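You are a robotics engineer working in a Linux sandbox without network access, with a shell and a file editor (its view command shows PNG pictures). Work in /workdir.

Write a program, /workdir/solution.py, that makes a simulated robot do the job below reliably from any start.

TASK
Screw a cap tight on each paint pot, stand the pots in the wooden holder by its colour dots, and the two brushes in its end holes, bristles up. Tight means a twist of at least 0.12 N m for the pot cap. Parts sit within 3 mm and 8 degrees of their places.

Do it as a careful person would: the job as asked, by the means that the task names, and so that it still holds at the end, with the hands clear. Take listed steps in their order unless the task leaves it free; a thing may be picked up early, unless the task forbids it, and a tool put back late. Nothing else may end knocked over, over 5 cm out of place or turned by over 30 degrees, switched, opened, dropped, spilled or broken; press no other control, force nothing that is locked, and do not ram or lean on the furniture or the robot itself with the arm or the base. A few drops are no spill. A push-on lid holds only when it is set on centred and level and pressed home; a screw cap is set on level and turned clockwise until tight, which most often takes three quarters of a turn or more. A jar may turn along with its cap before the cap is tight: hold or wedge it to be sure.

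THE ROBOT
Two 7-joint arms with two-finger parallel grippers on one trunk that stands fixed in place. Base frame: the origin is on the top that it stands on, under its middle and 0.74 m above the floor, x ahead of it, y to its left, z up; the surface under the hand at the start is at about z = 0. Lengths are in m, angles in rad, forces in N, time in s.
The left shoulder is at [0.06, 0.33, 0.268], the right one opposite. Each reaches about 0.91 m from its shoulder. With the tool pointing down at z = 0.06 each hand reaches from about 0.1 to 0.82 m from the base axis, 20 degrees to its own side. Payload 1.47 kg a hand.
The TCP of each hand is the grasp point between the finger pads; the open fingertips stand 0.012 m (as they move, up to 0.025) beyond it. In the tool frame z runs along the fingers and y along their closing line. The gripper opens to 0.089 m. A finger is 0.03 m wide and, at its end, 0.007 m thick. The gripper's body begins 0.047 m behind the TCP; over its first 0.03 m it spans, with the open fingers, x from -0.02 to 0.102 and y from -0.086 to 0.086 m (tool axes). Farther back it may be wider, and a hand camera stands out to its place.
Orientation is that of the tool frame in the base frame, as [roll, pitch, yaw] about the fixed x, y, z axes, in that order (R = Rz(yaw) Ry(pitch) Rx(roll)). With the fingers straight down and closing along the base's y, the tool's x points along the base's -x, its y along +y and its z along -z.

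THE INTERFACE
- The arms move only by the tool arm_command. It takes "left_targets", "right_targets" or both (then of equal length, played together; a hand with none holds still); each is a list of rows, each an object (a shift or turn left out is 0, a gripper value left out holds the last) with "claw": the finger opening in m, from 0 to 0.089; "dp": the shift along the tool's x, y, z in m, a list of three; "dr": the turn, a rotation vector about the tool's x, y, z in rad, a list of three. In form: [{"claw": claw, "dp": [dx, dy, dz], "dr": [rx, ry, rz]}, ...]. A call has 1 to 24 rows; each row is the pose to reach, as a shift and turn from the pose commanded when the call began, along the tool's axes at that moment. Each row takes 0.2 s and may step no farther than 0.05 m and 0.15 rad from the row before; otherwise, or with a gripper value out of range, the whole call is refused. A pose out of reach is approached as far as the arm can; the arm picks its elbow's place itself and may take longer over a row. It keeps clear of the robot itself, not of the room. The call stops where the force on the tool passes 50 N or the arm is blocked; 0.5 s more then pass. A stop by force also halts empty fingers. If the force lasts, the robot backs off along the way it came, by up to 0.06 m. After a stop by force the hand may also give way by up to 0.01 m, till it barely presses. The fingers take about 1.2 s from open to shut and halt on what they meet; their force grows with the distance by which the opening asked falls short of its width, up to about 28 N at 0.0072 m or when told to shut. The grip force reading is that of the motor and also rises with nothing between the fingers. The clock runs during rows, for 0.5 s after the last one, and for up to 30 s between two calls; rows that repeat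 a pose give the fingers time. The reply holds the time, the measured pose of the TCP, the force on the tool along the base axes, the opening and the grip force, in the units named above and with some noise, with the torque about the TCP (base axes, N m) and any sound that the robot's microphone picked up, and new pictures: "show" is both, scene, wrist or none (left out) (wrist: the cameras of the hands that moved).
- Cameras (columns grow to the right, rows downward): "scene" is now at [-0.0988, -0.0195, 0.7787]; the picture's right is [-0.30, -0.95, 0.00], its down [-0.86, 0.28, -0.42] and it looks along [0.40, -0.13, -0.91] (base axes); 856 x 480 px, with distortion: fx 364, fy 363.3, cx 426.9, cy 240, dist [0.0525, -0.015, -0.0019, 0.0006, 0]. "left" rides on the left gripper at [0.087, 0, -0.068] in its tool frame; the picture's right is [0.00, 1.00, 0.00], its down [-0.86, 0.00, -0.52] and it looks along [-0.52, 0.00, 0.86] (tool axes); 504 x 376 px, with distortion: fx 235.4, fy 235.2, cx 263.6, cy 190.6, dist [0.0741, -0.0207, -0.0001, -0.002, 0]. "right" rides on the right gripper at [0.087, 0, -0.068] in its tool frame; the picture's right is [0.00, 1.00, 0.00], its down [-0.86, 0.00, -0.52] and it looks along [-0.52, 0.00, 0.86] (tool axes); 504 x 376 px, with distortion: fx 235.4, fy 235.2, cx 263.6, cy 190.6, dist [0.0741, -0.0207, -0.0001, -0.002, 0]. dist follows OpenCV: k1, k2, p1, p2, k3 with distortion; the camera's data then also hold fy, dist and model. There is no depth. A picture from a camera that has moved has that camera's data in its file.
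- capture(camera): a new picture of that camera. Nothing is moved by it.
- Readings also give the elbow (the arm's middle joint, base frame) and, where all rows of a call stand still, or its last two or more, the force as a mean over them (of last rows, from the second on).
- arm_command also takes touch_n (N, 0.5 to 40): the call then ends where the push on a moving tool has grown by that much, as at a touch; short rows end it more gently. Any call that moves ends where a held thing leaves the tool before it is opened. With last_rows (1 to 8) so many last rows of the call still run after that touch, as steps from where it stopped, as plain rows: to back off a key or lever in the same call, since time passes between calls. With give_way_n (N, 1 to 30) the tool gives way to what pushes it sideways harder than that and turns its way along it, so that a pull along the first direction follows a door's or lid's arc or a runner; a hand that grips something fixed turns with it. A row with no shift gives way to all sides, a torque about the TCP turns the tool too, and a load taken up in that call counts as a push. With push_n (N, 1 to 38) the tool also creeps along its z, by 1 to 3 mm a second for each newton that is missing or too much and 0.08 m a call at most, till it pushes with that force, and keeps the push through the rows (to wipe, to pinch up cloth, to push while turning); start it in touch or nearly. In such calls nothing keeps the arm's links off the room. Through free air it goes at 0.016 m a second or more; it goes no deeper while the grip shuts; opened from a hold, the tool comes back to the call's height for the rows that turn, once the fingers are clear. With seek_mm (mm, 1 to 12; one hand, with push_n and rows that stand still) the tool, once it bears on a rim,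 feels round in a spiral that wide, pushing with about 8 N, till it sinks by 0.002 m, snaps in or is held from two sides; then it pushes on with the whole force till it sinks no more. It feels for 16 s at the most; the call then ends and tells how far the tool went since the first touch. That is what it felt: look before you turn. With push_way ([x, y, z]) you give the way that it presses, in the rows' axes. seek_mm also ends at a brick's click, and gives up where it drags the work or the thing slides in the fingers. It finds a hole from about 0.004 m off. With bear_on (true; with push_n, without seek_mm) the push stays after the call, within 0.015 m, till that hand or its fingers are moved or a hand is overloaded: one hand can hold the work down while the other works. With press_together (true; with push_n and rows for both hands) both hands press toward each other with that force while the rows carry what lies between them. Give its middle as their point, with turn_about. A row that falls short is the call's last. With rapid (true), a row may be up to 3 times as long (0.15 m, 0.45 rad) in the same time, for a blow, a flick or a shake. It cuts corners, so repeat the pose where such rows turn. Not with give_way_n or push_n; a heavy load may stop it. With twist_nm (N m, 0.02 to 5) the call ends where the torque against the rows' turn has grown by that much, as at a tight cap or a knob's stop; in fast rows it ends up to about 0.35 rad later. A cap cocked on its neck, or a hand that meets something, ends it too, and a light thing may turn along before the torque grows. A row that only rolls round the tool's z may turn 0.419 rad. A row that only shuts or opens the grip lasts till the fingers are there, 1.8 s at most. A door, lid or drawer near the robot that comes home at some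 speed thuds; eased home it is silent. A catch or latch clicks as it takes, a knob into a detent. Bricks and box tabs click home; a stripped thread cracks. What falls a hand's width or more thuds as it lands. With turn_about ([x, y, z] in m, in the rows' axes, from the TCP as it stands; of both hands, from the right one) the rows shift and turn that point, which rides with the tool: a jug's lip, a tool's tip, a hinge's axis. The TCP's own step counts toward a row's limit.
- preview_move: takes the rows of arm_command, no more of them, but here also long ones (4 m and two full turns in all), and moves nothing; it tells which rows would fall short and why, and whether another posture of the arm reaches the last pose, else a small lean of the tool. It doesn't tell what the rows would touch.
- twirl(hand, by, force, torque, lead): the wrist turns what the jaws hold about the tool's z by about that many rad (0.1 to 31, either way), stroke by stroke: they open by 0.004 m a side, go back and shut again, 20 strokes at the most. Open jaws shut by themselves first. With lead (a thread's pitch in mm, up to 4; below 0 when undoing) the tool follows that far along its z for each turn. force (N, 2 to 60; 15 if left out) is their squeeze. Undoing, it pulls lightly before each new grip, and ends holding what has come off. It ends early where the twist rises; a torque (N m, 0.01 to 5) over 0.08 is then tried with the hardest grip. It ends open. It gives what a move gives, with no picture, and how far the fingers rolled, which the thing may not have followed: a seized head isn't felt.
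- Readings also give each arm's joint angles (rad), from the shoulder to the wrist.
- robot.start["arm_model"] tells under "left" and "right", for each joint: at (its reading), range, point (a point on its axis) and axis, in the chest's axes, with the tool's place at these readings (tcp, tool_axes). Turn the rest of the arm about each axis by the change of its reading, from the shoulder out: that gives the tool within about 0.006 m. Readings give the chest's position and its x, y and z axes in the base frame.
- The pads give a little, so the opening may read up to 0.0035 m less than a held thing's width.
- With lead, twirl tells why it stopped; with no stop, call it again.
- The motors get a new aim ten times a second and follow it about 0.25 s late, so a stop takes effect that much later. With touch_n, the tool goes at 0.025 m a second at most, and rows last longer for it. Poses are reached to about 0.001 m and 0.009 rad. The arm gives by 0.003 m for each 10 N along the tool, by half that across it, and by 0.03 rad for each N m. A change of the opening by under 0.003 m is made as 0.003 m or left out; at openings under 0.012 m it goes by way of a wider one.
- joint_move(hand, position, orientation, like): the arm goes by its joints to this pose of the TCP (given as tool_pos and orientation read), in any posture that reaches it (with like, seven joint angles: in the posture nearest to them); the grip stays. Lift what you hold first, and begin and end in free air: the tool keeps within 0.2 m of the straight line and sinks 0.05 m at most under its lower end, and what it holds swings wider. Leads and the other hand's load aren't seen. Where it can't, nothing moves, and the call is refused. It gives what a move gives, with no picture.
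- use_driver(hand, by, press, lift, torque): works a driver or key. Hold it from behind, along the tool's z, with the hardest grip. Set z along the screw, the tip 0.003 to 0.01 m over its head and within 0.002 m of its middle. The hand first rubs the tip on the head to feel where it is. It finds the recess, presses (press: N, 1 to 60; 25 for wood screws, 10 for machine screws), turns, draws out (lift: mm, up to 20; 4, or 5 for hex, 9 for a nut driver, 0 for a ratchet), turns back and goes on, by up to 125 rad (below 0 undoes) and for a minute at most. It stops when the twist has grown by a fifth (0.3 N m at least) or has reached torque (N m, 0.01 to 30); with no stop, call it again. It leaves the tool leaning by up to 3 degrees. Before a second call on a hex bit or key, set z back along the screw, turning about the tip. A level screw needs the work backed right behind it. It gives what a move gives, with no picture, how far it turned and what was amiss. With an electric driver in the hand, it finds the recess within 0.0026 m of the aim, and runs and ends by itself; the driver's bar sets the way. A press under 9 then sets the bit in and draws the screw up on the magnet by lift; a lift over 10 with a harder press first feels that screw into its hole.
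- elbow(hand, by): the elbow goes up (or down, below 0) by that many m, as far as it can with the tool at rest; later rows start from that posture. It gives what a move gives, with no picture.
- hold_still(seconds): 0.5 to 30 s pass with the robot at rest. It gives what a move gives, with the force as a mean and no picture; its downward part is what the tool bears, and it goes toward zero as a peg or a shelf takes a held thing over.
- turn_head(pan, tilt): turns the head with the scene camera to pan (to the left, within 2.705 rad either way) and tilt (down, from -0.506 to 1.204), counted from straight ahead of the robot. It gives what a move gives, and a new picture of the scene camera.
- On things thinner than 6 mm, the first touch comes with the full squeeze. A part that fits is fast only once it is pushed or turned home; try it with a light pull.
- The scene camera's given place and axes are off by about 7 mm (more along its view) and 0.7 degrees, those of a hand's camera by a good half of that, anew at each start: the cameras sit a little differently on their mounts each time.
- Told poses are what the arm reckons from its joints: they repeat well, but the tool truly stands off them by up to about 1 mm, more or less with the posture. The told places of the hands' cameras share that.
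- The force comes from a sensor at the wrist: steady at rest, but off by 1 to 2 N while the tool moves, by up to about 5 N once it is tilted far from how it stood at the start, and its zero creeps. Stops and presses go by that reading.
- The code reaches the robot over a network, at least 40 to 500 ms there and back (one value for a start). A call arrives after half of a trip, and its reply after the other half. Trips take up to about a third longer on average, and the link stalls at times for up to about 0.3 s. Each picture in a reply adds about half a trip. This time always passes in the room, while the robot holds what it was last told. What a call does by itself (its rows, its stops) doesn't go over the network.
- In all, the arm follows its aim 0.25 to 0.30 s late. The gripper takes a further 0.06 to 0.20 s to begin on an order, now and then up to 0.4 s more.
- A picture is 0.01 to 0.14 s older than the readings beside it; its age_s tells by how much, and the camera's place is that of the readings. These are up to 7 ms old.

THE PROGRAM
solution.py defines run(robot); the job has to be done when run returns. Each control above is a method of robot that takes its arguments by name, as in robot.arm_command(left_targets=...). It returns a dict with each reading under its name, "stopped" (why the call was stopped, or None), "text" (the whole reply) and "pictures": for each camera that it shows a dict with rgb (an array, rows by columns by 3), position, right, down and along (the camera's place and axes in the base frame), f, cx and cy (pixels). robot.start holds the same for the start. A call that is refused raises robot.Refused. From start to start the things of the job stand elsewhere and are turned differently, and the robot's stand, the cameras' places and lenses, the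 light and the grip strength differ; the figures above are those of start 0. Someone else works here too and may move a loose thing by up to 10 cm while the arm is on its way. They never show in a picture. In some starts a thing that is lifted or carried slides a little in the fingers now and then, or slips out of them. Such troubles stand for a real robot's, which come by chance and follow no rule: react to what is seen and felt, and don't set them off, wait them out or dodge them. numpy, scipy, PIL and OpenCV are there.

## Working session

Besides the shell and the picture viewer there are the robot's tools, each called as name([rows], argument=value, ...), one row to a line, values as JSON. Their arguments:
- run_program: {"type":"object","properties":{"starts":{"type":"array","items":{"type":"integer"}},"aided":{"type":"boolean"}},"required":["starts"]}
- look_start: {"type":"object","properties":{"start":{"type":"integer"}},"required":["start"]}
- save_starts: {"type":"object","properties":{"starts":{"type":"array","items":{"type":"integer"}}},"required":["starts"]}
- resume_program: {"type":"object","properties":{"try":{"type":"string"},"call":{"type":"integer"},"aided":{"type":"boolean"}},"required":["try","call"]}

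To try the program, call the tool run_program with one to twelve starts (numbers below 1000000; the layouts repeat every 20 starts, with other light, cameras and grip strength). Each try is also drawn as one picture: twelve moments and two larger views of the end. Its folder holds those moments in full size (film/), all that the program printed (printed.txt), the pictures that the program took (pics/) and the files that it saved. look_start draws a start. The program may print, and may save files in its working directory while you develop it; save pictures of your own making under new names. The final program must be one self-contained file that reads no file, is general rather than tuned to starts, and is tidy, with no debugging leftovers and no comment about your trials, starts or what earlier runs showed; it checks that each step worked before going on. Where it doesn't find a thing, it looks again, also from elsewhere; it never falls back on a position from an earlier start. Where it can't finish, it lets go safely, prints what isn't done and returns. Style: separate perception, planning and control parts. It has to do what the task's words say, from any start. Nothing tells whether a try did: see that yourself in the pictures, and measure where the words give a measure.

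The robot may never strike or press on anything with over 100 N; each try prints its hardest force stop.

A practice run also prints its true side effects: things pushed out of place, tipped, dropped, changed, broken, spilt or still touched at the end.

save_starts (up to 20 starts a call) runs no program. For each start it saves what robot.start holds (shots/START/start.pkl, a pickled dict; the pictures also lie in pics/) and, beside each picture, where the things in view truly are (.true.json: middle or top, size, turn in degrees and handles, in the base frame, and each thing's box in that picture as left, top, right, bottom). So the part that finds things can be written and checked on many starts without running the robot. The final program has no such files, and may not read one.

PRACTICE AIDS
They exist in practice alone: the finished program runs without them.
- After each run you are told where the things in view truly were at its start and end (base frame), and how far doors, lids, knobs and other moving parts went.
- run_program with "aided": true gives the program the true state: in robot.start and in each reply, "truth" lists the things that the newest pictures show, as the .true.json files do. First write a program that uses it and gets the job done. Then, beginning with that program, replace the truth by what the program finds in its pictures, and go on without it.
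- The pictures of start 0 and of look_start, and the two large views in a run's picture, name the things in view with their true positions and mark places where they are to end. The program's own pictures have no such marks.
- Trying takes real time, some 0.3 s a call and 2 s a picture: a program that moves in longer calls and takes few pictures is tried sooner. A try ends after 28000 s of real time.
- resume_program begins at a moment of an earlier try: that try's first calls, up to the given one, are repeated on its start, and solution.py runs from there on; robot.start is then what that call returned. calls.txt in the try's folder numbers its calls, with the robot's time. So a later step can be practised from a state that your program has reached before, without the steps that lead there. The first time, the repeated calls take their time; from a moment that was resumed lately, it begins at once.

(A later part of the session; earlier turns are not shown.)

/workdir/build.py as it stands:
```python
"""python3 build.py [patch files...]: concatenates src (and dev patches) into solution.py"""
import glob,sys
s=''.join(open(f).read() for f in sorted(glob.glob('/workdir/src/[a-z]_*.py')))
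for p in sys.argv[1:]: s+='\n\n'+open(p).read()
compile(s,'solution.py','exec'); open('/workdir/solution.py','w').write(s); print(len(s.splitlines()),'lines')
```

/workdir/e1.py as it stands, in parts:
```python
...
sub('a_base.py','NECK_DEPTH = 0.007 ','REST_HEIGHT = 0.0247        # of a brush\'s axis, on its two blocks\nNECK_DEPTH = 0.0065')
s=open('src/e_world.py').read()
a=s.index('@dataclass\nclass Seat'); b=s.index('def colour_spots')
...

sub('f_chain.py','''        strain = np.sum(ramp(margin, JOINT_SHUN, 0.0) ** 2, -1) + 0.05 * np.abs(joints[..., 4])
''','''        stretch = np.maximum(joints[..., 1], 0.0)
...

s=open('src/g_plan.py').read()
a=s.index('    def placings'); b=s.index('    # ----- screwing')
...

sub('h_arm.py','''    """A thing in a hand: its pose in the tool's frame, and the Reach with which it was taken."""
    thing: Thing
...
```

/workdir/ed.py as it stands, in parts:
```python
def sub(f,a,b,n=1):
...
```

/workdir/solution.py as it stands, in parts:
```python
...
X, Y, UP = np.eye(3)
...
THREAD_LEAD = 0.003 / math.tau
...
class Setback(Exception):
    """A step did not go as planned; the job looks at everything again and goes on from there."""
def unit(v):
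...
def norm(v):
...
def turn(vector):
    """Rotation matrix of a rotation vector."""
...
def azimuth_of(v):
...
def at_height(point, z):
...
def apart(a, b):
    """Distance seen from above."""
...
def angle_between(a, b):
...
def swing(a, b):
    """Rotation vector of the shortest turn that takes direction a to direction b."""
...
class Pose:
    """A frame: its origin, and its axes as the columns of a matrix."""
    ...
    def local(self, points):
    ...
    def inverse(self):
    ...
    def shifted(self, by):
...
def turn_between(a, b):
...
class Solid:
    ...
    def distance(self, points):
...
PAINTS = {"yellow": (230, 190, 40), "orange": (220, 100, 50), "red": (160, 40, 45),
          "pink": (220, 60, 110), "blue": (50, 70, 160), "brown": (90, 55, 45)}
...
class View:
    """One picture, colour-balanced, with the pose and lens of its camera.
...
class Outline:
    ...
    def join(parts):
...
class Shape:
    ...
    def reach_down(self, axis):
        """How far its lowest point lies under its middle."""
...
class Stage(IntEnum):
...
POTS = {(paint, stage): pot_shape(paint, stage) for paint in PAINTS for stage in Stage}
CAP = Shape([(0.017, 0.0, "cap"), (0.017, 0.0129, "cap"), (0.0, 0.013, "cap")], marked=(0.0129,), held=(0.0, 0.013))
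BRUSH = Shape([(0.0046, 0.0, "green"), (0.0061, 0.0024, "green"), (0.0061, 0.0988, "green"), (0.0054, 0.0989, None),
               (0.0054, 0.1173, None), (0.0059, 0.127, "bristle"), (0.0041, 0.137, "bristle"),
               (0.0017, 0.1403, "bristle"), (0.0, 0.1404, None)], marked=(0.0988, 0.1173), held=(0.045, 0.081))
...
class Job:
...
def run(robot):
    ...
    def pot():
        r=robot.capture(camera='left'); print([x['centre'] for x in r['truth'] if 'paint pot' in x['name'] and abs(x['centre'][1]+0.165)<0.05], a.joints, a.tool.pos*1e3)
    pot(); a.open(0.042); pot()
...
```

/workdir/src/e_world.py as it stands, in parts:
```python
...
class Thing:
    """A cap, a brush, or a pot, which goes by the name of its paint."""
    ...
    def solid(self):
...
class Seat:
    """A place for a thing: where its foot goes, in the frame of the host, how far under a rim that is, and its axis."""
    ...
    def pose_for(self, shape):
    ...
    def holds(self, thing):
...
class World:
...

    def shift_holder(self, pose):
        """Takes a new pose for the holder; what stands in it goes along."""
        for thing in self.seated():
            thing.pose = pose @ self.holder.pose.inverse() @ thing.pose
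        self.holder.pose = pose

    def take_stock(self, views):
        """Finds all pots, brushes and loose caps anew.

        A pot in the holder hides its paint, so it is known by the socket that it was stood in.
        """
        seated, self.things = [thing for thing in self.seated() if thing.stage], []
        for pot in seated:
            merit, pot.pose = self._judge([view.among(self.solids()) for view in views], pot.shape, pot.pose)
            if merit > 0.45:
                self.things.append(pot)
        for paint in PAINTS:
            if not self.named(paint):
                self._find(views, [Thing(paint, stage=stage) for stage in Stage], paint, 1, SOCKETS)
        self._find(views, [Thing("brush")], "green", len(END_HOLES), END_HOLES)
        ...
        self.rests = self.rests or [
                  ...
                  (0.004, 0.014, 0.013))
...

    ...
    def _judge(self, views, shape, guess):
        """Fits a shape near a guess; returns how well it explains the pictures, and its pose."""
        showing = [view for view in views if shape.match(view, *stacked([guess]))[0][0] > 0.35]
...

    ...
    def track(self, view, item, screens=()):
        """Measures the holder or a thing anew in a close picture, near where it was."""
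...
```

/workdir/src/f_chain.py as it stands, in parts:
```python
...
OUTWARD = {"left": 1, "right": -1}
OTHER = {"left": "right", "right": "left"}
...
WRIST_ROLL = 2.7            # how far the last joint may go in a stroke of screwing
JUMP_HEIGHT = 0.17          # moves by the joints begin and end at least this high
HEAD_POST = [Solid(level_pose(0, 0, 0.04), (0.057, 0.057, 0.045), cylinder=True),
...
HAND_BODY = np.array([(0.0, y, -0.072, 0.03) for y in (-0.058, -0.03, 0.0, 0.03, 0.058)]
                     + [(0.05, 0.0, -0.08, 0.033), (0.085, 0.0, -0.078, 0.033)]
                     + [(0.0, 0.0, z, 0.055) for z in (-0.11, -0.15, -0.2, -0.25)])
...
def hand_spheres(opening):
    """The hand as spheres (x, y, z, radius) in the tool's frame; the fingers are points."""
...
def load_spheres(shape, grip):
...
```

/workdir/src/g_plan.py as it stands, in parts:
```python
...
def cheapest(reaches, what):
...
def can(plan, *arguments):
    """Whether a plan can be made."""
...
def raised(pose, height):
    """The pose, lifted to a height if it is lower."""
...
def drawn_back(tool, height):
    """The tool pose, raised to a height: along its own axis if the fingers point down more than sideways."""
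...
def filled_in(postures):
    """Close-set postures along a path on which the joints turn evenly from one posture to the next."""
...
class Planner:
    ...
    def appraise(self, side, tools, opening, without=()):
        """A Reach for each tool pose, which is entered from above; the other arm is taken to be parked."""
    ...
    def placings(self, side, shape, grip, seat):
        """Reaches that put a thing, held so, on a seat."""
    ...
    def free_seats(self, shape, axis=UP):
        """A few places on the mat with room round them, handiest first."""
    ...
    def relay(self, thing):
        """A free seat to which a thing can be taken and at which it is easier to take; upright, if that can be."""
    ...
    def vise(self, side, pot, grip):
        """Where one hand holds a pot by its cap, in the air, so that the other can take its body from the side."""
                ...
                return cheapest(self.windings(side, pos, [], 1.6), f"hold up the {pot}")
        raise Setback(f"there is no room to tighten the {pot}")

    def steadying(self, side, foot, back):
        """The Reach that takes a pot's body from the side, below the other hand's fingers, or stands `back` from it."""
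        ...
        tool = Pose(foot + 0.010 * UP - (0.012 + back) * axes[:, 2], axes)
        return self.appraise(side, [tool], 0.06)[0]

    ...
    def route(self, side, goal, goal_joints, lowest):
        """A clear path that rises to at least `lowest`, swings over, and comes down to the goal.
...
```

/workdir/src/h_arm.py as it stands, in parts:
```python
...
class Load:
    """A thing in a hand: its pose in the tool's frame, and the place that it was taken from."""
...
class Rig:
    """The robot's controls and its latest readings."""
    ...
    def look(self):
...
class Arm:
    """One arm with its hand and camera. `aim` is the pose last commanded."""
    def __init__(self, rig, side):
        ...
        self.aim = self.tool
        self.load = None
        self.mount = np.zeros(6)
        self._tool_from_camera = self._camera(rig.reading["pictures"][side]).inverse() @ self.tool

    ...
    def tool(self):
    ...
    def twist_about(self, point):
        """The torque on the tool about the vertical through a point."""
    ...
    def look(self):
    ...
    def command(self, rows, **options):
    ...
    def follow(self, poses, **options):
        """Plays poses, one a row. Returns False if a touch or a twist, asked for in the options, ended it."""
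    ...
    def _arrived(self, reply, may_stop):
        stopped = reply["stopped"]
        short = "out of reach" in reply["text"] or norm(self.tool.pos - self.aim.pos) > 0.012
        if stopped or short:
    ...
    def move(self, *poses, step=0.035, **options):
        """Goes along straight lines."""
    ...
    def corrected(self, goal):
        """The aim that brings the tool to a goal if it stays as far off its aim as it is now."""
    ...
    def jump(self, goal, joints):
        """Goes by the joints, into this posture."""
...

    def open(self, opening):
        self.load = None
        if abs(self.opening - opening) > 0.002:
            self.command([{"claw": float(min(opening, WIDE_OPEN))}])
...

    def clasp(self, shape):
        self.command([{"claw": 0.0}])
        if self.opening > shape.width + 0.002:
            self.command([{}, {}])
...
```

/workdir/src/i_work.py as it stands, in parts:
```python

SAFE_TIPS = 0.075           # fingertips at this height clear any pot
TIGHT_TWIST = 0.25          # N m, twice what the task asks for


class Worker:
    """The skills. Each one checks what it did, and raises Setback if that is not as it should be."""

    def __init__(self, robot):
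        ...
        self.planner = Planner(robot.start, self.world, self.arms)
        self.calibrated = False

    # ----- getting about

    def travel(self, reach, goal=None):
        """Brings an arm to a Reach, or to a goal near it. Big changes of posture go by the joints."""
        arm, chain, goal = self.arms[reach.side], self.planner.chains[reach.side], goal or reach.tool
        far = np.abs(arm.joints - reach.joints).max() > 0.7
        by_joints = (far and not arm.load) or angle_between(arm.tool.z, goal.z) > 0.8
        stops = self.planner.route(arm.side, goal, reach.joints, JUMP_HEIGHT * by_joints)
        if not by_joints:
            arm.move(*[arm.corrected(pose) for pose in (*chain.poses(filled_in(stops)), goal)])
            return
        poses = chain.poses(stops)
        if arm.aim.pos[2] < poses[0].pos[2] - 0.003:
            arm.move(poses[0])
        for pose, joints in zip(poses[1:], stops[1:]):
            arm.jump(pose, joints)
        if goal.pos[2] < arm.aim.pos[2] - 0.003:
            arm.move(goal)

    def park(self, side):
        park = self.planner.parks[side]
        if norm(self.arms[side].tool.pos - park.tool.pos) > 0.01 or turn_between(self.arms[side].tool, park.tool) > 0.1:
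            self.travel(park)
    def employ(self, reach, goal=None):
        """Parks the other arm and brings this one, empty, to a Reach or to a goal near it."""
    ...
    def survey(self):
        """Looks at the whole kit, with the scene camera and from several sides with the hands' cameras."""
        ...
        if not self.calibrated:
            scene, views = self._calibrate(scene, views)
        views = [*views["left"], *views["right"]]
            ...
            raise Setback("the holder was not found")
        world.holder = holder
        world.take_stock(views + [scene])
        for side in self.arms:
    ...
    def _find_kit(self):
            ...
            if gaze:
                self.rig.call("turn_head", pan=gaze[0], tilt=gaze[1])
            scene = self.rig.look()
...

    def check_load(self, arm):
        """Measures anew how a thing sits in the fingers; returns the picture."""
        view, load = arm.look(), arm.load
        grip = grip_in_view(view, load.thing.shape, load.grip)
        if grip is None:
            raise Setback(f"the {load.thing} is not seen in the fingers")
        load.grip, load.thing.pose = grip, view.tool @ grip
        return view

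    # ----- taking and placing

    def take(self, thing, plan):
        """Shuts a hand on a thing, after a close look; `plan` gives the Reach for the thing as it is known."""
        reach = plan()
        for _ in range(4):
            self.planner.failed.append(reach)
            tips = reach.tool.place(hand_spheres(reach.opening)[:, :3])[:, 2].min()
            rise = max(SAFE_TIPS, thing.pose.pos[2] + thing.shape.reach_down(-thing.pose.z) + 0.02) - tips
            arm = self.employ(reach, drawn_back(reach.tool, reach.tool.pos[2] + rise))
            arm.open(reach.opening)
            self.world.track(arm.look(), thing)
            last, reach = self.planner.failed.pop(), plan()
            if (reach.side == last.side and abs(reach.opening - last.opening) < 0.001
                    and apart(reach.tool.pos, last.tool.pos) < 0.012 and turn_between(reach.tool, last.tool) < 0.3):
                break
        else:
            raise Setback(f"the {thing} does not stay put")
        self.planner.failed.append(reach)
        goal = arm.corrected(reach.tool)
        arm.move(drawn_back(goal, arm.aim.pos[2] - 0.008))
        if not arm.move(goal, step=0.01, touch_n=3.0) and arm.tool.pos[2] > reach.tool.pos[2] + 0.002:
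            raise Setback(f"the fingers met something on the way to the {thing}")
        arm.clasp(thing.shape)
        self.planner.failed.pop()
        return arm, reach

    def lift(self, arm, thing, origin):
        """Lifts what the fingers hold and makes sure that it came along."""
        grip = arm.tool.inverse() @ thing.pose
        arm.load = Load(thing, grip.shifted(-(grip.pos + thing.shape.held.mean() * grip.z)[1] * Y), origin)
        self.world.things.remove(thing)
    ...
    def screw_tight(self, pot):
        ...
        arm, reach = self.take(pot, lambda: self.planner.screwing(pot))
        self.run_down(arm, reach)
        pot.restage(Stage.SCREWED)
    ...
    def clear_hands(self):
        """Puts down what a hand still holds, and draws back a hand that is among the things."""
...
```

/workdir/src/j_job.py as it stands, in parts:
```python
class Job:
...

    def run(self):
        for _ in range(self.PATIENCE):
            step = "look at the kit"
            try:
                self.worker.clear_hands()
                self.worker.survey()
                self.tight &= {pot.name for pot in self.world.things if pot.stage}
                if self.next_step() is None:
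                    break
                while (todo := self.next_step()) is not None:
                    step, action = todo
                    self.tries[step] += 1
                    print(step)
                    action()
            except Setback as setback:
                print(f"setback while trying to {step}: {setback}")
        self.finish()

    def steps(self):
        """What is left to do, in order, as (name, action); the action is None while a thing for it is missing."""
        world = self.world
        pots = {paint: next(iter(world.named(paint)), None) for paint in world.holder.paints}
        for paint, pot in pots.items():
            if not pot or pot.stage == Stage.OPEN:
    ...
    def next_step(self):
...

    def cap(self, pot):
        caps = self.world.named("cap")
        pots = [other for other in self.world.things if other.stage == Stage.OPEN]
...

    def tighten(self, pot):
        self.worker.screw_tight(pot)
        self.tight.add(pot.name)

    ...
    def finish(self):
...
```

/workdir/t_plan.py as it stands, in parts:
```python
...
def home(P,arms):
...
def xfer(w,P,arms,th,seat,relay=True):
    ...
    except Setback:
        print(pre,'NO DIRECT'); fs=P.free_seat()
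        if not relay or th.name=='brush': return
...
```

```bash
cd /workdir; cat > e2.py <<'E'
from ed import sub
s=open('src/i_work.py').read()
s=s.replace('''        self.calibrated = False

''','''        self.calibrated = False
        self.latest = None       # the Reach last made for

''',1)
a=s.index('    def travel('); b=s.index('    def park(')
s=s[:a]+'''    def travel(self, reach, goal=None):
        """Brings an arm to a Reach, or to a goal near it. Big changes of posture go by the joints."""
        arm, chain, goal = self.arms[reach.side], self.planner.chains[reach.side], goal or reach.tool
        self.latest = reach
        far = np.abs(arm.joints - reach.joints).max() > 0.7
        by_joints = (far and not arm.load) or angle_between(arm.tool.z, goal.z) > 0.8
        lowest = JUMP_HEIGHT if by_joints else SAFE_HEIGHT + arm.hang() if apart(arm.tool.pos, goal.pos) > 0.03 else 0.0
        stops = self.planner.route(arm.side, goal, reach.joints, lowest)
        if not by_joints:
            arm.move(*[arm.corrected(pose) for pose in (*chain.poses(filled_in(stops)), goal)])
            return
        poses = chain.poses(stops)
        if arm.aim.pos[2] < poses[0].pos[2] - 0.003:
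            arm.move(poses[0])
        for pose, joints in zip(poses[1:], stops[1:]):
            arm.jump(pose, joints)
        if goal.pos[2] < arm.aim.pos[2] - 0.003:
            arm.move(goal)

'''+s[b:]
s=s.replace('''SAFE_TIPS = 0.075           # fingertips at this height clear any pot''','''SAFE_HEIGHT = 0.075         # whatever is this high clears any pot''')
s=s.replace('''        world.holder = holder
        world.take_stock(views + [scene])''','''        world.shift_holder(holder.pose)
        world.take_stock(views + [scene])''')
a=s.index('    def check_load(')
s=s[:a]+'''    def check_load(self, arm):
        """Measures anew how a thing sits in the fingers; returns the picture."""
        view, load = arm.look(), arm.load
        load.grip = grip_in_view(view, load.thing.shape, load.grip)
        load.thing.pose = view.tool @ load.grip
        return view

    # ----- taking and placing

    def take(self, thing, plan):
        """Shuts a hand on a thing, after a close look; `plan` gives the Reach for the thing as it is known."""
        reach = plan()
        for _ in range(4):
            tips = reach.tool.place(hand_spheres(reach.opening)[:, :3])[:, 2].min()
            rise = max(SAFE_HEIGHT, thing.pose.pos[2] + thing.shape.reach_down(-thing.pose.z) + 0.02) - tips
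            arm = self.employ(reach, drawn_back(reach.tool, reach.tool.pos[2] + rise))
            arm.open(reach.opening)
            self.world.track(arm.look(), thing)
            last, reach = reach, plan()
            if (reach.side == last.side and abs(reach.opening - last.opening) < 0.001
                    and apart(reach.tool.pos, last.tool.pos) < 0.012 and turn_between(reach.tool, last.tool) < 0.3):
                break
        else:
            raise Setback(f"the {thing} does not stay put")
        goal = arm.corrected(reach.tool)
        arm.move(drawn_back(goal, arm.aim.pos[2] - 0.008))
        if not arm.move(goal, step=0.01, touch_n=3.0) and arm.tool.pos[2] > reach.tool.pos[2] + 0.002:
            raise Setback(f"the fingers met something on the way to the {thing}")
        arm.clasp(thing.shape)
        return arm, reach

    def lift(self, arm, thing):
        """Lifts what the fingers are shut on, and looks how it hangs."""
        grip, mat = arm.tool.inverse() @ thing.pose, self.world.mat
        origin = Seat(mat, mat.pose.local(thing.foot), axis=tuple(thing.pose.z))
        arm.load = Load(thing, grip.shifted(-(grip.pos + thing.shape.held.mean() * grip.z)[1] * Y), origin)
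        self.world.things.remove(thing)
        arm.move(arm.aim.shifted(0.04 * UP), step=0.02)
        self.check_load(arm)

    def place(self, arm, seat):
        """Puts the thing in a hand on a seat and lets go of it."""
        thing = arm.load.thing
        for nudge in CAP_NUDGES if isinstance(seat.host, Thing) else np.zeros((3, 3)):
            self.bring_over(arm, seat)
            if self.lower(arm, seat, turn(azimuth_of(arm.tool.axes[:, 0]) * UP) @ nudge):
                break
        else:
            if seat.host is not self.world.holder or not self.feel_in(arm, seat):
                raise Setback(f"the {thing} does not go home")
        thing.pose = seat.pose_for(thing.shape)
        self.world.things.append(thing)
        self.let_go(arm, thing.shape.width + 0.012)

    def seated_tool(self, arm, seat):
        """The tool pose at which the thing in the hand is on the seat."""
        held, target = arm.tool @ arm.load.grip, seat.pose_for(arm.load.thing.shape)
        return arm.tool.turned(swing(held.z, target.z), held.pos).shifted(target.pos - held.pos)

    def bring_over(self, arm, seat):
        """Brings the thing in a hand just over a seat's rim, by pictures that show both."""
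        load, on_mat = arm.load, seat.host is self.world.mat
        for looks in range(8):
            goal = self.seated_tool(arm, seat).shifted((seat.depth + 0.004) * UP)
            off, too_high = apart(goal.pos, arm.tool.pos), arm.tool.pos[2] - goal.pos[2]
            if off > 0.015 or turn_between(goal, arm.tool) > 0.12 or too_high > 0.04:
                reach = cheapest(self.planner.placings(arm.side, load.thing.shape, load.grip, seat), f"set down the {load.thing}")
                self.travel(reach, reach.tool.shifted((seat.depth + 0.022) * UP))
            elif looks and (on_mat or (off < 0.002 and abs(too_high) < 0.003)):
                return
            elif looks:
                way = [arm.corrected(pose) for pose in (raised(goal, arm.tool.pos[2] - 0.008), goal)]
                if not arm.move(*way, step=0.005, touch_n=5.0):
                    raise Setback(f"the {load.thing} met something over its place")
            view = self.check_load(arm)
            if not on_mat:
                self.world.track(view, seat.host, [load.thing.solid])
        raise Setback(f"the {load.thing} could not be lined up")

    def lower(self, arm, seat, nudge):
        """Lowers the thing until it bears, and tells whether it is home; if not, raises it again."""
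        goal = self.seated_tool(arm, seat).shifted(nudge)
        way = [arm.corrected(goal.shifted(height * UP)) for height in (seat.depth + 0.003, -0.006)]
        touched = not arm.move(*way, step=0.003 if seat.depth else 0.004, touch_n=4.0)
        if touched and arm.tool.pos[2] < goal.pos[2] + (0.003 if seat.depth else 0.006):
            return True
        arm.move(arm.corrected(raised(arm.tool, goal.pos[2] + seat.depth + 0.004)))
        return False

    def feel_in(self, arm, seat):
        """Finds a hole in the holder by touch, and tells whether the thing is home."""
        self.bring_over(arm, seat)
        goal = self.seated_tool(arm, seat)
        if not arm.move(arm.corrected(goal), step=0.003, touch_n=2.0):
            arm.feel_down()
        return arm.tool.pos[2] < goal.pos[2] + 0.003

    def let_go(self, arm, opening):
        """Opens the fingers and draws them back."""
        arm.open(opening)
        back = arm.aim.shifted(-0.03 * arm.aim.z)
        arm.move(back, back.shifted(0.02 * UP), step=0.02)

    def carry(self, thing, seat):
        arm, _ = self.take(thing, partial(self.planner.transfer, thing, seat))
        self.lift(arm, thing)
        self.place(arm, seat)

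    def set_aside(self, thing):
        self.carry(thing, self.planner.relay(thing))

    def move_thing(self, thing, seat):
        """Takes a thing to a seat; by way of free places on the mat if no hand can do it in one go."""
        for other in self.world.in_the_way(thing, seat):
            self.set_aside(other)
        for _ in range(3):
            if not can(self.planner.transfer, thing, seat):
                self.set_aside(thing)
        self.carry(thing, seat)

    # ----- screwing

    def screw_tight(self, pot):
        """Runs a pot's cap down where the pot stands, then tightens it while the other hand holds the pot."""
        arm = self.run_down(pot)
        self.lift(arm, pot)
        turner = self.planner.vise(arm.side, pot, arm.load.grip)
        self.travel(turner)
        pot.pose = arm.tool @ arm.load.grip
        helper = self.arms[OTHER[arm.side]]
        helper.open(VISE_OPENING)
        self.travel(self.planner.steadying(helper.side, pot.foot, 0.11))
        self.check_load(arm)
        if pot.pose.tilt > 0.1 or apart(pot.pose.pos, arm.tool.pos) > 0.005:
            raise Setback(f"the {pot} hangs askew in the fingers")
        standoff = helper.aim
        try:
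            hold = helper.corrected(self.planner.steadying(helper.side, pot.foot, 0.0).tool)
            helper.move(hold.shifted(-0.05 * hold.z), step=0.02)
            if not helper.move(hold, step=0.01, touch_n=4.0):
                raise Setback(f"the second hand met something on the way to the {pot}")
            self.tighten(pot, arm, helper, turner.sweep)
        finally:
            helper.open(VISE_OPENING)
            helper.move(standoff)
        self.park(helper.side)
        self.place(arm, arm.load.origin)

    @staticmethod
    def stroke(start, sweep, step):
        """Poses that turn the hand clockwise and follow the thread."""
        return [start.turned(-angle * UP).shifted(-angle * THREAD_LEAD * UP)
                for angle in np.linspace(0, sweep, math.ceil(sweep / step) + 1)]

    def run_down(self, pot):
        """Turns a cap, stroke by stroke, until it is seen to be most of the way down; returns the arm that holds it."""
        turned = 0.0
        while turned < 2.5 * math.tau:
            arm, reach = self.take(pot, partial(self.planner.screwing, pot))
            start, top = arm.aim, arm.tool.pos[2]
            pressing = start.shifted(-0.004 * UP)        # this keeps the pot from turning along
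            arm.follow(self.stroke(pressing, reach.sweep, 0.14), twist_nm=TIGHT_TWIST)
            arm.move(Pose(start.pos - (top - arm.tool.pos[2]) * UP, arm.aim.axes))
            if pot.stage == Stage.SCREWED:
                return arm
            self.let_go(arm, reach.opening)
            turned += reach.sweep
        raise Setback(f"the cap of the {pot} does not go down its thread")

    def tighten(self, pot, arm, helper, longest):
        """The helper takes the pot's body; the cap is turned in small steps until both wrists feel the twist."""
        def twists():
            return np.array([arm.twist_about(pot.pose.pos), -helper.twist_about(pot.pose.pos)])

        start, rest = arm.aim, twists()
        helper.clasp(POTS[pot.name, Stage.OPEN])
        for _ in range(50):
            twist, left = min(twists() - rest), longest - turn_between(start, arm.aim)
            if twist >= TIGHT_TWIST:
                return
            if left < 0.1:
                self.take_again(arm, start)
            else:
                arm.follow(self.stroke(arm.aim, min(0.06 + 0.9 * (TIGHT_TWIST - max(twist, 0.0)), left), 0.06)[1:])
        raise Setback(f"the cap of the {pot} does not come tight")

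    @staticmethod
    def take_again(arm, start):
        """Lets go of the cap of a pot that the other hand holds, turns back to the start of a stroke, and takes it again."""
        load = arm.load
        arm.open(VISE_OPENING)
        try:
            arm.move(Pose(arm.aim.pos, start.axes))
        finally:
            arm.clasp(CAP)
            arm.load = load

    # ----- after a setback

    def recover(self):
        """Notes what was tried in vain, puts down what a hand still holds, and gets both hands clear."""
        if self.latest:
            self.planner.failed.append(self.latest)
        for arm in sorted(self.arms.values(), key=lambda arm: arm.load is not None):
            if arm.load:
                self.unload(arm)
            self.withdraw(arm)

    def unload(self, arm):
        """Puts a thing down where it was taken, or else on a free place, or else right below."""
        shape = arm.load.thing.shape
        for seat in [arm.load.origin, *self.planner.free_seats(shape, X if shape is BRUSH else UP)]:
            if arm.load and arm.holds(shape):
                with suppress(Setback):
                    self.place(arm, seat)
        held, arm.load = arm.load and arm.opening > 0.004, None
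        if held:
            with suppress(Setback):
                arm.move(Pose(at_height(arm.aim.pos, 0.0), arm.aim.axes), step=0.005, touch_n=3.0)

    def withdraw(self, arm):
        """Parks an empty hand; where no path is found or the arm balks, it first edges away."""
        if arm.shut:
            arm.open(arm.opening + 0.008)
        park = self.planner.parks[arm.side]
        for way in (-arm.tool.z, UP, unit(park.tool.pos - arm.tool.pos), UP):
            if arm.tool.pos[2] > 0.12:
                with suppress(Setback):
                    return self.park(arm.side)
            with suppress(Setback):
                arm.move(arm.aim.shifted(0.05 * way), step=0.01, touch_n=5.0)
        arm.jump(park.tool, park.joints)
'''
s=s.replace('''TIGHT_TWIST = 0.25          # N m, twice what the task asks for
''','''TIGHT_TWIST = 0.25          # N m, twice what the task asks for
VISE_OPENING = 0.06
# Offsets at which a cap is tried on its neck in turn; x lies towards the camera, the way it judges worst.
CAP_NUDGES = 0.0015 * np.array([0 * X, 0 * X, X, -X, Y, -Y])
''')
open('src/i_work.py','w').write(s)

sub('g_plan.py','return self.appraise(side, [tool], 0.06)[0]','return self.appraise(side, [tool], VISE_OPENING)[0]')
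sub('i_work.py','VISE_OPENING = 0.06\n','')
sub('f_chain.py','JUMP_HEIGHT =','VISE_OPENING = 0.06         # of the fingers round a pot that is held in the air\nJUMP_HEIGHT =')
sub('h_arm.py','''        self.load = None
        self.mount''','''        self.load, self.shut = None, False
        self.mount''')
sub('h_arm.py','''    def open(self, opening):
        self.load = None
''','''    def feel_down(self):
        """Presses lightly downward and feels round for a hole."""
        self.command([{}, {}], push_n=6.0, seek_mm=4.0, push_way=(-self.tool.axes[2]).tolist())
        self.aim = self.tool

    def hang(self):
        """How far the fingertips, or what they hold, reach under the TCP."""
        points = hand_spheres(self.opening)[:-len(HAND_BODY)]
        if self.load:
            points = np.r_[points, load_spheres(self.load.thing.shape, self.load.grip)]
        return float(-np.min(points[:, :3] @ self.tool.axes[2]))

    def open(self, opening):
        self.load, self.shut = None, False
''')
sub('h_arm.py','''    def clasp(self, shape):
''','''    def clasp(self, shape):
        self.shut = True
''')
sub('e_world.py','''    def shift_holder(''','''    def in_the_way(self, thing, seat):
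        """The other things that take up the room which a thing needs on a seat."""
        there = Thing(thing.name, seat.pose_for(thing.shape), thing.stage)
        return [other for other in self.things if other not in (thing, seat.host) and any(
            a.solid.distance(b.pose.place(b.shape.hull)).min() < 0.001 for a, b in ((there, other), (other, there)))]

    def shift_holder(''')

s=open('src/j_job.py').read()
a=s.index('    def run(self)'); b=s.index('    def steps(')
s=s[:a]+'''    def run(self):
        troubled = False
        for _ in range(self.PATIENCE):
            step = "look at the kit"
            try:
                if troubled:
                    self.worker.recover()
                troubled = False
                self.worker.survey()
                self.tight &= {pot.name for pot in self.world.things if pot.stage}
                if self.next_step() is None:
                    break
                while (todo := self.next_step()) is not None:
                    step, action = todo
                    self.tries[step] += 1
                    print(step)
                    action()
            except Setback as setback:
                print(f"setback while trying to {step}: {setback}")
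                troubled = True
        self.finish()

'''+s[b:]
s=s.replace('''    def cap(self, pot):
''','''    def make_ready(self, pot):
        """Moves a pot that does not stand where a hand can turn its cap."""
        for _ in range(2):
            if pot.pose.tilt > 0.15 or (pot.stage != Stage.CAPPED and not can(self.worker.planner.screwing, pot)):
                self.worker.set_aside(pot)

    def cap(self, pot):
        self.make_ready(pot)
''')
s=s.replace('''    def tighten(self, pot):
''','''    def tighten(self, pot):
        self.make_ready(pot)
''')
s=s.replace('''            self.worker.clear_hands()
            for side in OUTWARD:
                self.worker.park(side)
''','''            self.worker.recover()
''')
open('src/j_job.py','w').write(s)
E
python3 e2.py; cat > dbg.py <<'E'
# ---- dev patch
import time as _t, traceback as _tb, pickle as _pk
np.set_printoptions(precision=1,suppress=True,linewidth=200)
_S={'rig':None,'truth':None,'n':0,'depth':0,'pic':-1,'rec':[],'calls':[]}
def _now(): return _S['rig'].reading['time'] if _S['rig'] else 0
_F=[]
def _log(*a):
    if not _F: _F.append(open('log.txt','w'))
    _print('%6.1f #%d'%(_now(),_S['n']),'  '*_S['depth'],*a,flush=True,file=_F[0])
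import builtins as _b
_print=_b.print
def print(*a):
    _log('>>>',*a)
    if not str(a[0]).startswith(('cap the','tighten the','stand ')): _print('%.0f'%_now(),str(a[0])[:900 if 'Trace' in str(a[0]) else 170],flush=True)
_call=Rig.call
def _c(self,control,**k):
    _S['rig']=self; r=_call(self,control,**k); _S['n']+=1
    if control in('capture','turn_head'): _S['pic']+=1
    if r.get('truth'): _S['truth']=r['truth']
    _S['calls'].append((control,_S['pic'],{x:y for x,y in r.items() if x not in('pictures','text') and (x!='truth' or control=='capture')}))
    if r.get('stopped') and 'changed by as' not in r['stopped']: _log('stop',control,r['stopped'][:150])
    if 'out of reach' in r['text']: _log('TEXT',r['text'][:400].replace('\n',' | '))
    for l in r['text'].split('\n'):
        if any(w in l for w in('sound','heard','thud','crack','click')): _log('SOUND',l[:150])
    return r
Rig.call=_c
def _err(th,pose=None):
    pose=pose or th.pose
    if not _S['truth']: return ''
    key={'cap':'cap','brush':'brush'}.get(th.name,'paint pot'); c=pose.pos
    if th.name in PAINTS: c=pose.pos+(0.02195-th.shape.length/2)*pose.z
    T=[x for x in _S['truth'] if key in x['name']]
    if not T: return 'no truth'
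    x=min(T,key=lambda x:norm(np.array(x['centre'])-c)); s='err %s tilt %s'%((c-np.array(x['centre']))*1e3,x.get('tilt'))
    C=[y for y in _S['truth'] if 'cap' in y['name'] and norm(np.subtract(y['centre'],x['centre']))<0.03]
    return s+(' capz %.0f'%(1e3*norm(np.subtract(C[0]['centre'],x['centre']))) if th.stage and C else '')
def _th(t): return '%s%s %s t%.0f %s'%(t,'' if t.stage is None else int(t.stage),t.pose.pos*1e3,np.degrees(t.pose.tilt),_err(t))
def _rd(r): return f"{r.side[0]} {r.tool.pos*1e3} az{math.degrees(azimuth_of(r.tool.axes[:,0])):.0f} tilt{180-math.degrees(r.tool.tilt):.0f} c{r.cost:.2f} o{r.opening*1e3:.0f} q{r.joints}"
def _wrap(cls,name,before=None,after=None):
    f=getattr(cls,name)
    def g(self,*a,**k):
        if before: _log(name,before(self,*a,**k))
        _S['depth']+=bool(before)
        try: r=f(self,*a,**k)
        finally: _S['depth']-=bool(before)
        if after: _log(name+':',after(self,r,*a,**k))
        return r
    setattr(cls,name,g)
def _P(p): return (p.pos,p.axes)
def _V(v): return dict(pic=v._pic,pos=v.pos,axes=v.axes,tool=v.tool and _P(v.tool),opening=v.opening)
def _T(t): return (t.name,_P(t.pose),t.stage and int(t.stage)) if t.stage!=0 else (t.name,_P(t.pose),0)
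def _W(w): return dict(mat=(_P(w.mat.pose),w.mat.leaflet_foot),holder=(_P(w.holder.pose),w.holder.paints),things=[_T(t) for t in w.things],rests=[(_P(s.pose),s.half) for s in w.rests])
_vi=View.__init__
def _vinit(self,*a,**k): _vi(self,*a,**k); self._pic=_S['pic']
View.__init__=_vinit
def _record(cls,name,f):
    o=getattr(cls,name)
    def g(self,*a): _S['rec'].append(dict(what=name,n=_S['n'],truth=_S['truth'],**f(self,*a))); return o(self,*a)
    setattr(cls,name,g)
_record(World,'track',lambda w,v,it,sc=():dict(view=_V(v),world=_W(w),item=w.things.index(it) if isinstance(it,Thing) else None,screens=[(_P(s.pose),s.half) for s in sc]))
_record(World,'take_stock',lambda w,vs:dict(views=[_V(v) for v in vs],world=_W(w)))
_giv=grip_in_view
def grip_in_view(view,shape,grip):
    _S['rec'].append(dict(what='grip',n=_S['n'],truth=_S['truth'],view=_V(view),grip=_P(grip),shape='cap' if shape is CAP else 'brush' if shape is BRUSH else [(k[0],int(k[1])) for k,s in POTS.items() if s is shape][0]))
    g=_giv(view,shape,grip)
    if norm(g.pos-grip.pos)>0.002 or angle_between(g.z,grip.z)>0.07: _log('SLID',(g.pos-grip.pos)*1e3,'%.0f deg'%np.degrees(angle_between(g.z,grip.z)))
    if g is grip: _log('UNSEEN')
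    return g
def _stock(w,r,*a): return 'holder %s %.1f\n'%(w.holder.pose.pos*1e3,np.degrees(azimuth_of(w.holder.pose.axes[:,0])))+'\n'.join('         '+_th(t) for t in w.things)
_wrap(World,'take_stock',None,_stock)
_wrap(World,'track',None,lambda w,r,v,it,*a:'p%d '%v._pic+(_th(it) if isinstance(it,Thing) else 'holder %s %.2f'%(it.pose.pos*1e3,np.degrees(azimuth_of(it.pose.axes[:,0])))))
_wrap(Worker,'_calibrate',None,lambda w,r,*a:'mounts %s %s %s mat %s %.3f'%(w.arms['left'].mount*1e3,w.arms['right'].mount*1e3,w.rig.scene_mount*1e3,w.world.mat.pose.pos*1e3,w.world.mat.leaflet_foot))
_wrap(Worker,'travel',lambda w,r,g=None:_rd(r))
_wrap(Worker,'check_load',None,lambda w,r,arm:'p%d grip %s z %s %s'%(r._pic,arm.load.grip.pos*1e3,np.degrees(arm.load.grip.z),_th(arm.load.thing)))
_wrap(Arm,'clasp',None,lambda a,r,s:'%s %.4f tool %s'%(a.side,a.opening,a.tool.pos*1e3))
_wrap(Worker,'lower',None,lambda w,r,arm,seat,n:'%s off %s'%(r,(arm.tool.pos-w.seated_tool(arm,seat).pos)*1e3))
_wrap(Worker,'feel_in',None,lambda w,r,arm,seat:'%s off %s'%(r,(arm.tool.pos-w.seated_tool(arm,seat).pos)*1e3))
_tw=Arm.twist_about
_TW=[]
def _twa(self,p): r=_tw(self,p); _TW.append(r); return r
Arm.twist_about=_twa
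def _tws(*a):
    x=np.reshape(_TW,(-1,2))*[1,-1]; x=(x-x[0])*100; _TW.clear(); return ' '.join('%.0f/%.0f'%tuple(p) for p in x[1:])
_wrap(Worker,'tighten',None,_tws)
for _n in ('survey','run_down','recover','set_aside','unload','withdraw'):
    _wrap(Worker,_n,lambda *a,**k:'')
_run=run
def run(robot):
    t=_t.process_time()
    try: _run(robot)
    except Exception: print(_tb.format_exc())
    _log('cpu %.1f'%(_t.process_time()-t))
    _pk.dump(dict(rec=_S['rec'],calls=_S['calls']),open('rec.pkl','wb'))
E
echo "Job.PATIENCE=7" > p_stop.py; python3 build.py dbg.py p_stop.py; python3 -m pyflakes solution.py 2>&1 | head
```

```text
2081 lines
python3.13: No module named pyflakes
```

```bash
cd /workdir; grep -n "def recover\|def unload\|def withdraw\|def bring_over\|def make_ready\|def in_the_way\|def hang\|def relay" src/*.py; cat > lint.py <<'E'
"""crude undefined-name / unused check"""
import ast,sys,builtins,re
src=open(sys.argv[1] if len(sys.argv)>1 else 'solution.py').read(); t=ast.parse(src)
defs=set(dir(builtins))
for n in ast.walk(t):
    if isinstance(n,(ast.FunctionDef,ast.ClassDef)): defs.add(n.name)
    elif isinstance(n,ast.Name) and isinstance(n.ctx,ast.Store): defs.add(n.id)
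    elif isinstance(n,ast.arg): defs.add(n.arg)
    elif isinstance(n,ast.alias): defs.add((n.asname or n.name).split('.')[0])
    elif isinstance(n,ast.ExceptHandler) and n.name: defs.add(n.name)
print('undefined',sorted({(n.id,n.lineno) for n in ast.walk(t) if isinstance(n,ast.Name) and n.id not in defs}))
names=[n.name for n in ast.walk(t) if isinstance(n,(ast.FunctionDef,ast.ClassDef))]+[x.id for n in t.body if isinstance(n,ast.Assign) for tt in n.targets for x in ast.walk(tt) if isinstance(x,ast.Name)]
print('unused',[n for n in names if len(re.findall(r'\b'+n+r'\b',src))<2 and not n.startswith('__')])
attrs={n.attr for n in ast.walk(t) if isinstance(n,ast.Attribute) and isinstance(n.ctx,ast.Load) and isinstance(n.value,(ast.Name,ast.Attribute)) and (getattr(n.value,'id',None) or n.value.attr) in('self','worker','planner','world','arm','helper','rig','load','seat','reach')}
stored={n.attr for n in ast.walk(t) if isinstance(n,ast.Attribute) and isinstance(n.ctx,ast.Store)}
print('attrs?',sorted(attrs-defs-stored))
print('long',[i+1 for i,l in enumerate(src.split('\n')) if len(l)>120][:40])
E
python3 build.py; python3 lint.py; sed -i 's/fs=P.free_seat()/fs=P.relay(th)/' t_plan.py; time python3 t_plan.py 7 2 2>&1 | cut -c1-200
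```

```text
src/e_world.py:115:    def in_the_way(self, thing, seat):
src/g_plan.py:179:    def relay(self, thing):
src/h_arm.py:131:    def hang(self):
src/i_work.py:186:    def bring_over(self, arm, seat):
src/i_work.py:326:    def recover(self):
src/i_work.py:335:    def unload(self, arm):
src/i_work.py:347:    def withdraw(self, arm):
src/j_job.py:60:    def make_ready(self, pot):
1983 lines
undefined []
unused []
attrs? []
long [679, 870, 886, 924, 925, 1074, 1153, 1214, 1233, 1281, 1339, 1468, 1470, 1628, 1723, 1845, 1937]
layout 7
  cap [ 137.1 -211. ] t21 NO DIRECT
  cap [ 137.1 -211. ] t21 l az-157 tilt28 c3.51 o52 h0.17 g [-8.   0.  22.9] -> l az-120 tilt45 c1.36 o46 h0.11  0.8s
  cap [222.  45.] t0 r az105 tilt0 c0.63 o52 h0.17 g [ 0.   0.  19.9] -> r az60 tilt0 c0.03 o46 h0.10  1.1s
     screw r az150 tilt0 c1.19 o42 sweep 3.1 h0.17 vise r az-180 tilt0 c1.11 o42 1.6 h0.22 l az90 tilt80 c2.36 o60 [ 0.2 -0.4  0.   3.   1.6  1.3  0.5] h0.19
  cap [150.  31.] t0 r az45 tilt0 c0.79 o52 h0.17 g [ 0.   0.  19.9] -> r az15 tilt0 c0.12 o46 h0.10  0.9s
     screw l az40 tilt0 c1.22 o42 sweep 3.1 h0.17 vise l az70 tilt0 c1.09 o42 1.6 h0.22 r az-90 tilt80 c2.40 o60 [ 0.2 -0.4  0.   3.   1.6  1.3  0.5] h0.19
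  cap [ 137.1 -270. ] t21 NO DIRECT
  cap [ 137.1 -270. ] t21 l az23 tilt28 c3.32 o52 h0.17 g [ 8.   0.  22.9] -> l az45 tilt45 c1.17 o46 h0.11  0.4s
  cap [182. 105.] t0 r az120 tilt0 c0.66 o52 h0.17 g [ 0.   0.  19.9] -> r az45 tilt0 c0.06 o46 h0.10  0.9s
     screw r az130 tilt0 c1.18 o42 sweep 3.1 h0.17 vise r az-180 tilt0 c1.12 o42 1.6 h0.22 l az90 tilt80 c2.36 o60 [ 0.2 -0.4  0.   3.   1.6  1.3  0.5] h0.19
  cap [239. -94.] t0 l az-15 tilt0 c0.95 o52 h0.17 g [ 0.   0.  19.9] -> l az0 tilt0 c0.19 o46 h0.10  0.9s
     screw r az160 tilt0 c1.21 o42 sweep 3.1 h0.17 vise r az-180 tilt0 c1.11 o42 1.6 h0.22 l az90 tilt80 c2.36 o60 [ 0.2 -0.4  0.   3.   1.6  1.3  0.5] h0.19
  cap [ 201. -232.] t0 l az-90 tilt15 c2.28 o52 h0.18 g [-8.   0.  21.4] -> l az-60 tilt15 c0.64 o46 h0.10  0.4s
     screw r az140 tilt0 c1.19 o42 sweep 3.1 h0.17 vise r az-180 tilt0 c1.11 o42 1.6 h0.22 l az90 tilt80 c2.36 o60 [ 0.2 -0.4  0.   3.   1.6  1.3  0.5] h0.19
  cap [181. -40.] t0 l az-90 tilt0 c0.71 o52 h0.17 g [ 0.   0.  19.9] -> l az-60 tilt0 c0.12 o46 h0.10  0.9s
     screw r az170 tilt0 c1.26 o42 sweep 3.1 h0.17 vise r az-180 tilt0 c1.11 o42 1.6 h0.22 l az90 tilt80 c2.36 o60 [ 0.2 -0.4  0.   3.   1.6  1.3  0.5] h0.19
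  yellow pot [ 409. -159.] t0 r az60 tilt0 c0.17 o52 h0.17 g [ 0.   0.  32.1] -> r az90 tilt0 c0.03 o46 h0.14  0.9s
  orange pot [381.  49.] t0 l az-60 tilt0 c0.24 o52 h0.17 g [ 0.   0.  32.1] -> l az-75 tilt0 c0.07 o46 h0.14  0.8s
  red pot [ 409. -296.] t0 r az45 tilt0 c0.17 o52 h0.17 g [ 0.   0.  32.1] -> r az90 tilt0 c0.05 o46 h0.14  0.6s
  pink pot [409. -91.] t0 r az75 tilt0 c0.28 o52 h0.17 g [ 0.   0.  32.1] -> r az75 tilt0 c0.14 o46 h0.14  0.8s
  blue pot [ 409. -227.] t0 r az60 tilt0 c0.42 o52 h0.17 g [ 0.   0.  32.1] -> r az75 tilt0 c0.30 o46 h0.14  0.8s
  brown pot [409. -22.] t0 l az-60 tilt0 c0.66 o52 h0.17 g [ 0.   0.  32.1] -> l az-90 tilt0 c0.40 o46 h0.14  0.8s
  brush [308. 110.] t90 l az0 tilt25 c2.69 o30 h0.17 g [ 6.5  0.  14.9] -> l az-120 tilt65 c1.83 o24 h0.17 [ 0.3  0.3  0.   2.4  1.2  1.3 -2.7] 0.5s
  brush [ 308. -360.] t90 r az0 tilt25 c2.81 o30 h0.17 g [ 6.5  0.  14.9] -> r az90 tilt65 c2.07 o24 h0.17 [-0.6  0.1  0.   2.7  0.9  1.3 -2.8] 0.5s
layout 2
  cap [291. -68.] t0 r az180 tilt0 c0.82 o52 h0.17 g [ 0.   0.  19.9] -> r az165 tilt0 c0.15 o46 h0.10  0.8s
     screw r az170 tilt0 c1.80 o42 sweep 2.3 h0.17 vise r az-180 tilt0 c1.13 o42 1.6 h0.22 l az90 tilt80 c2.37 o60 [ 0.2 -0.4  0.   3.   1.6  1.3  0.5] h0.19
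  cap [216. 144.] t0 r az105 tilt0 c1.16 o52 h0.17 g [ 0.   0.  19.9] -> r az90 tilt0 c0.42 o46 h0.10  1.0s
     screw l az40 tilt0 c1.22 o42 sweep 3.1 h0.17 vise l az60 tilt0 c1.10 o42 1.6 h0.22 r az-90 tilt80 c2.38 o60 [ 0.2 -0.4  0.   3.   1.6  1.3  0.5] h0.19
  cap [ 282. -209.] t0 r az75 tilt0 c1.37 o52 h0.17 g [ 0.   0.  19.9] -> r az60 tilt0 c0.04 o46 h0.10  1.0s
     screw r az140 tilt0 c1.18 o42 sweep 3.1 h0.17 vise r az-180 tilt0 c1.11 o42 1.6 h0.22 l az90 tilt80 c2.37 o60 [ 0.2 -0.4  0.   3.   1.6  1.3  0.5] h0.19
  cap [289.  -3.] t0 l az-165 tilt0 c0.87 o52 h0.17 g [ 0.   0.  19.9] -> l az-150 tilt0 c0.17 o46 h0.10  0.8s
     screw l az-40 tilt0 c1.80 o42 sweep 2.3 h0.17 vise l az-10 tilt0 c1.11 o42 1.6 h0.22 r az-90 tilt80 c2.38 o60 [ 0.2 -0.4  0.   3.   1.6  1.3  0.5] h0.19
  cap [ 241. -125.] t0 l az-90 tilt0 c1.09 o52 h0.17 g [ 0.   0.  19.9] -> l az-75 tilt0 c0.36 o46 h0.10  1.0s
     screw r az140 tilt0 c1.23 o42 sweep 3.1 h0.17 vise r az-180 tilt0 c1.11 o42 1.6 h0.22 l az90 tilt80 c2.37 o60 [ 0.2 -0.4  0.   3.   1.6  1.3  0.5] h0.19
  cap [231.  77.] t0 l az-75 tilt0 c0.85 o52 h0.17 g [ 0.   0.  19.9] -> l az-45 tilt0 c0.10 o46 h0.10  1.0s
     screw l az40 tilt0 c1.27 o42 sweep 3.1 h0.17 vise l az60 tilt0 c1.10 o42 1.6 h0.22 r az-90 tilt80 c2.38 o60 [ 0.2 -0.4  0.   3.   1.6  1.3  0.5] h0.19
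  yellow pot [488. -50.] t0 r az60 tilt0 c0.41 o52 h0.17 g [ 0.   0.  32.1] -> r az75 tilt0 c0.12 o46 h0.14  0.9s
  orange pot [459. 146.] t0 l az-60 tilt0 c0.21 o52 h0.17 g [ 0.   0.  32.1] -> l az-75 tilt0 c0.04 o46 h0.14  0.8s
  red pot [ 427. -190.] t0 r az30 tilt0 c0.22 o52 h0.17 g [ 0.   0.  32.1] -> r az75 tilt0 c0.07 o46 h0.14  0.8s
  pink pot [485.  18.] t0 r az75 tilt0 c0.37 o52 h0.17 g [ 0.   0.  32.1] -> r az75 tilt0 c0.05 o46 h0.14  0.8s
  blue pot [ 459. -128.] t0 r az60 tilt0 c0.19 o52 h0.17 g [ 0.   0.  32.1] -> r az75 tilt0 c0.03 o46 h0.14  0.8s
  brown pot [459.  78.] t0 r az90 tilt0 c0.42 o52 h0.17 g [ 0.   0.  32.1] -> r az75 tilt0 c0.06 o46 h0.14  0.8s
  brush [358. 210.] t90 l az0 tilt25 c2.69 o30 h0.17 g [ 6.5  0.  14.9] -> l az-105 tilt65 c1.87 o24 h0.17 [-0.   0.3  0.   2.5  1.2  1.3 -2.7] 0.6s
  brush [ 358. -260.] t90 r az0 tilt25 c2.70 o30 h0.17 g [ 6.5  0.  14.9] -> r az105 tilt65 c1.91 o24 h0.17 [-0.2  0.3  0.   2.5  1.   1.3 -2.8] 0.5s
real	0m28.447s
user	0m28.437s
sys	0m0.103s
```

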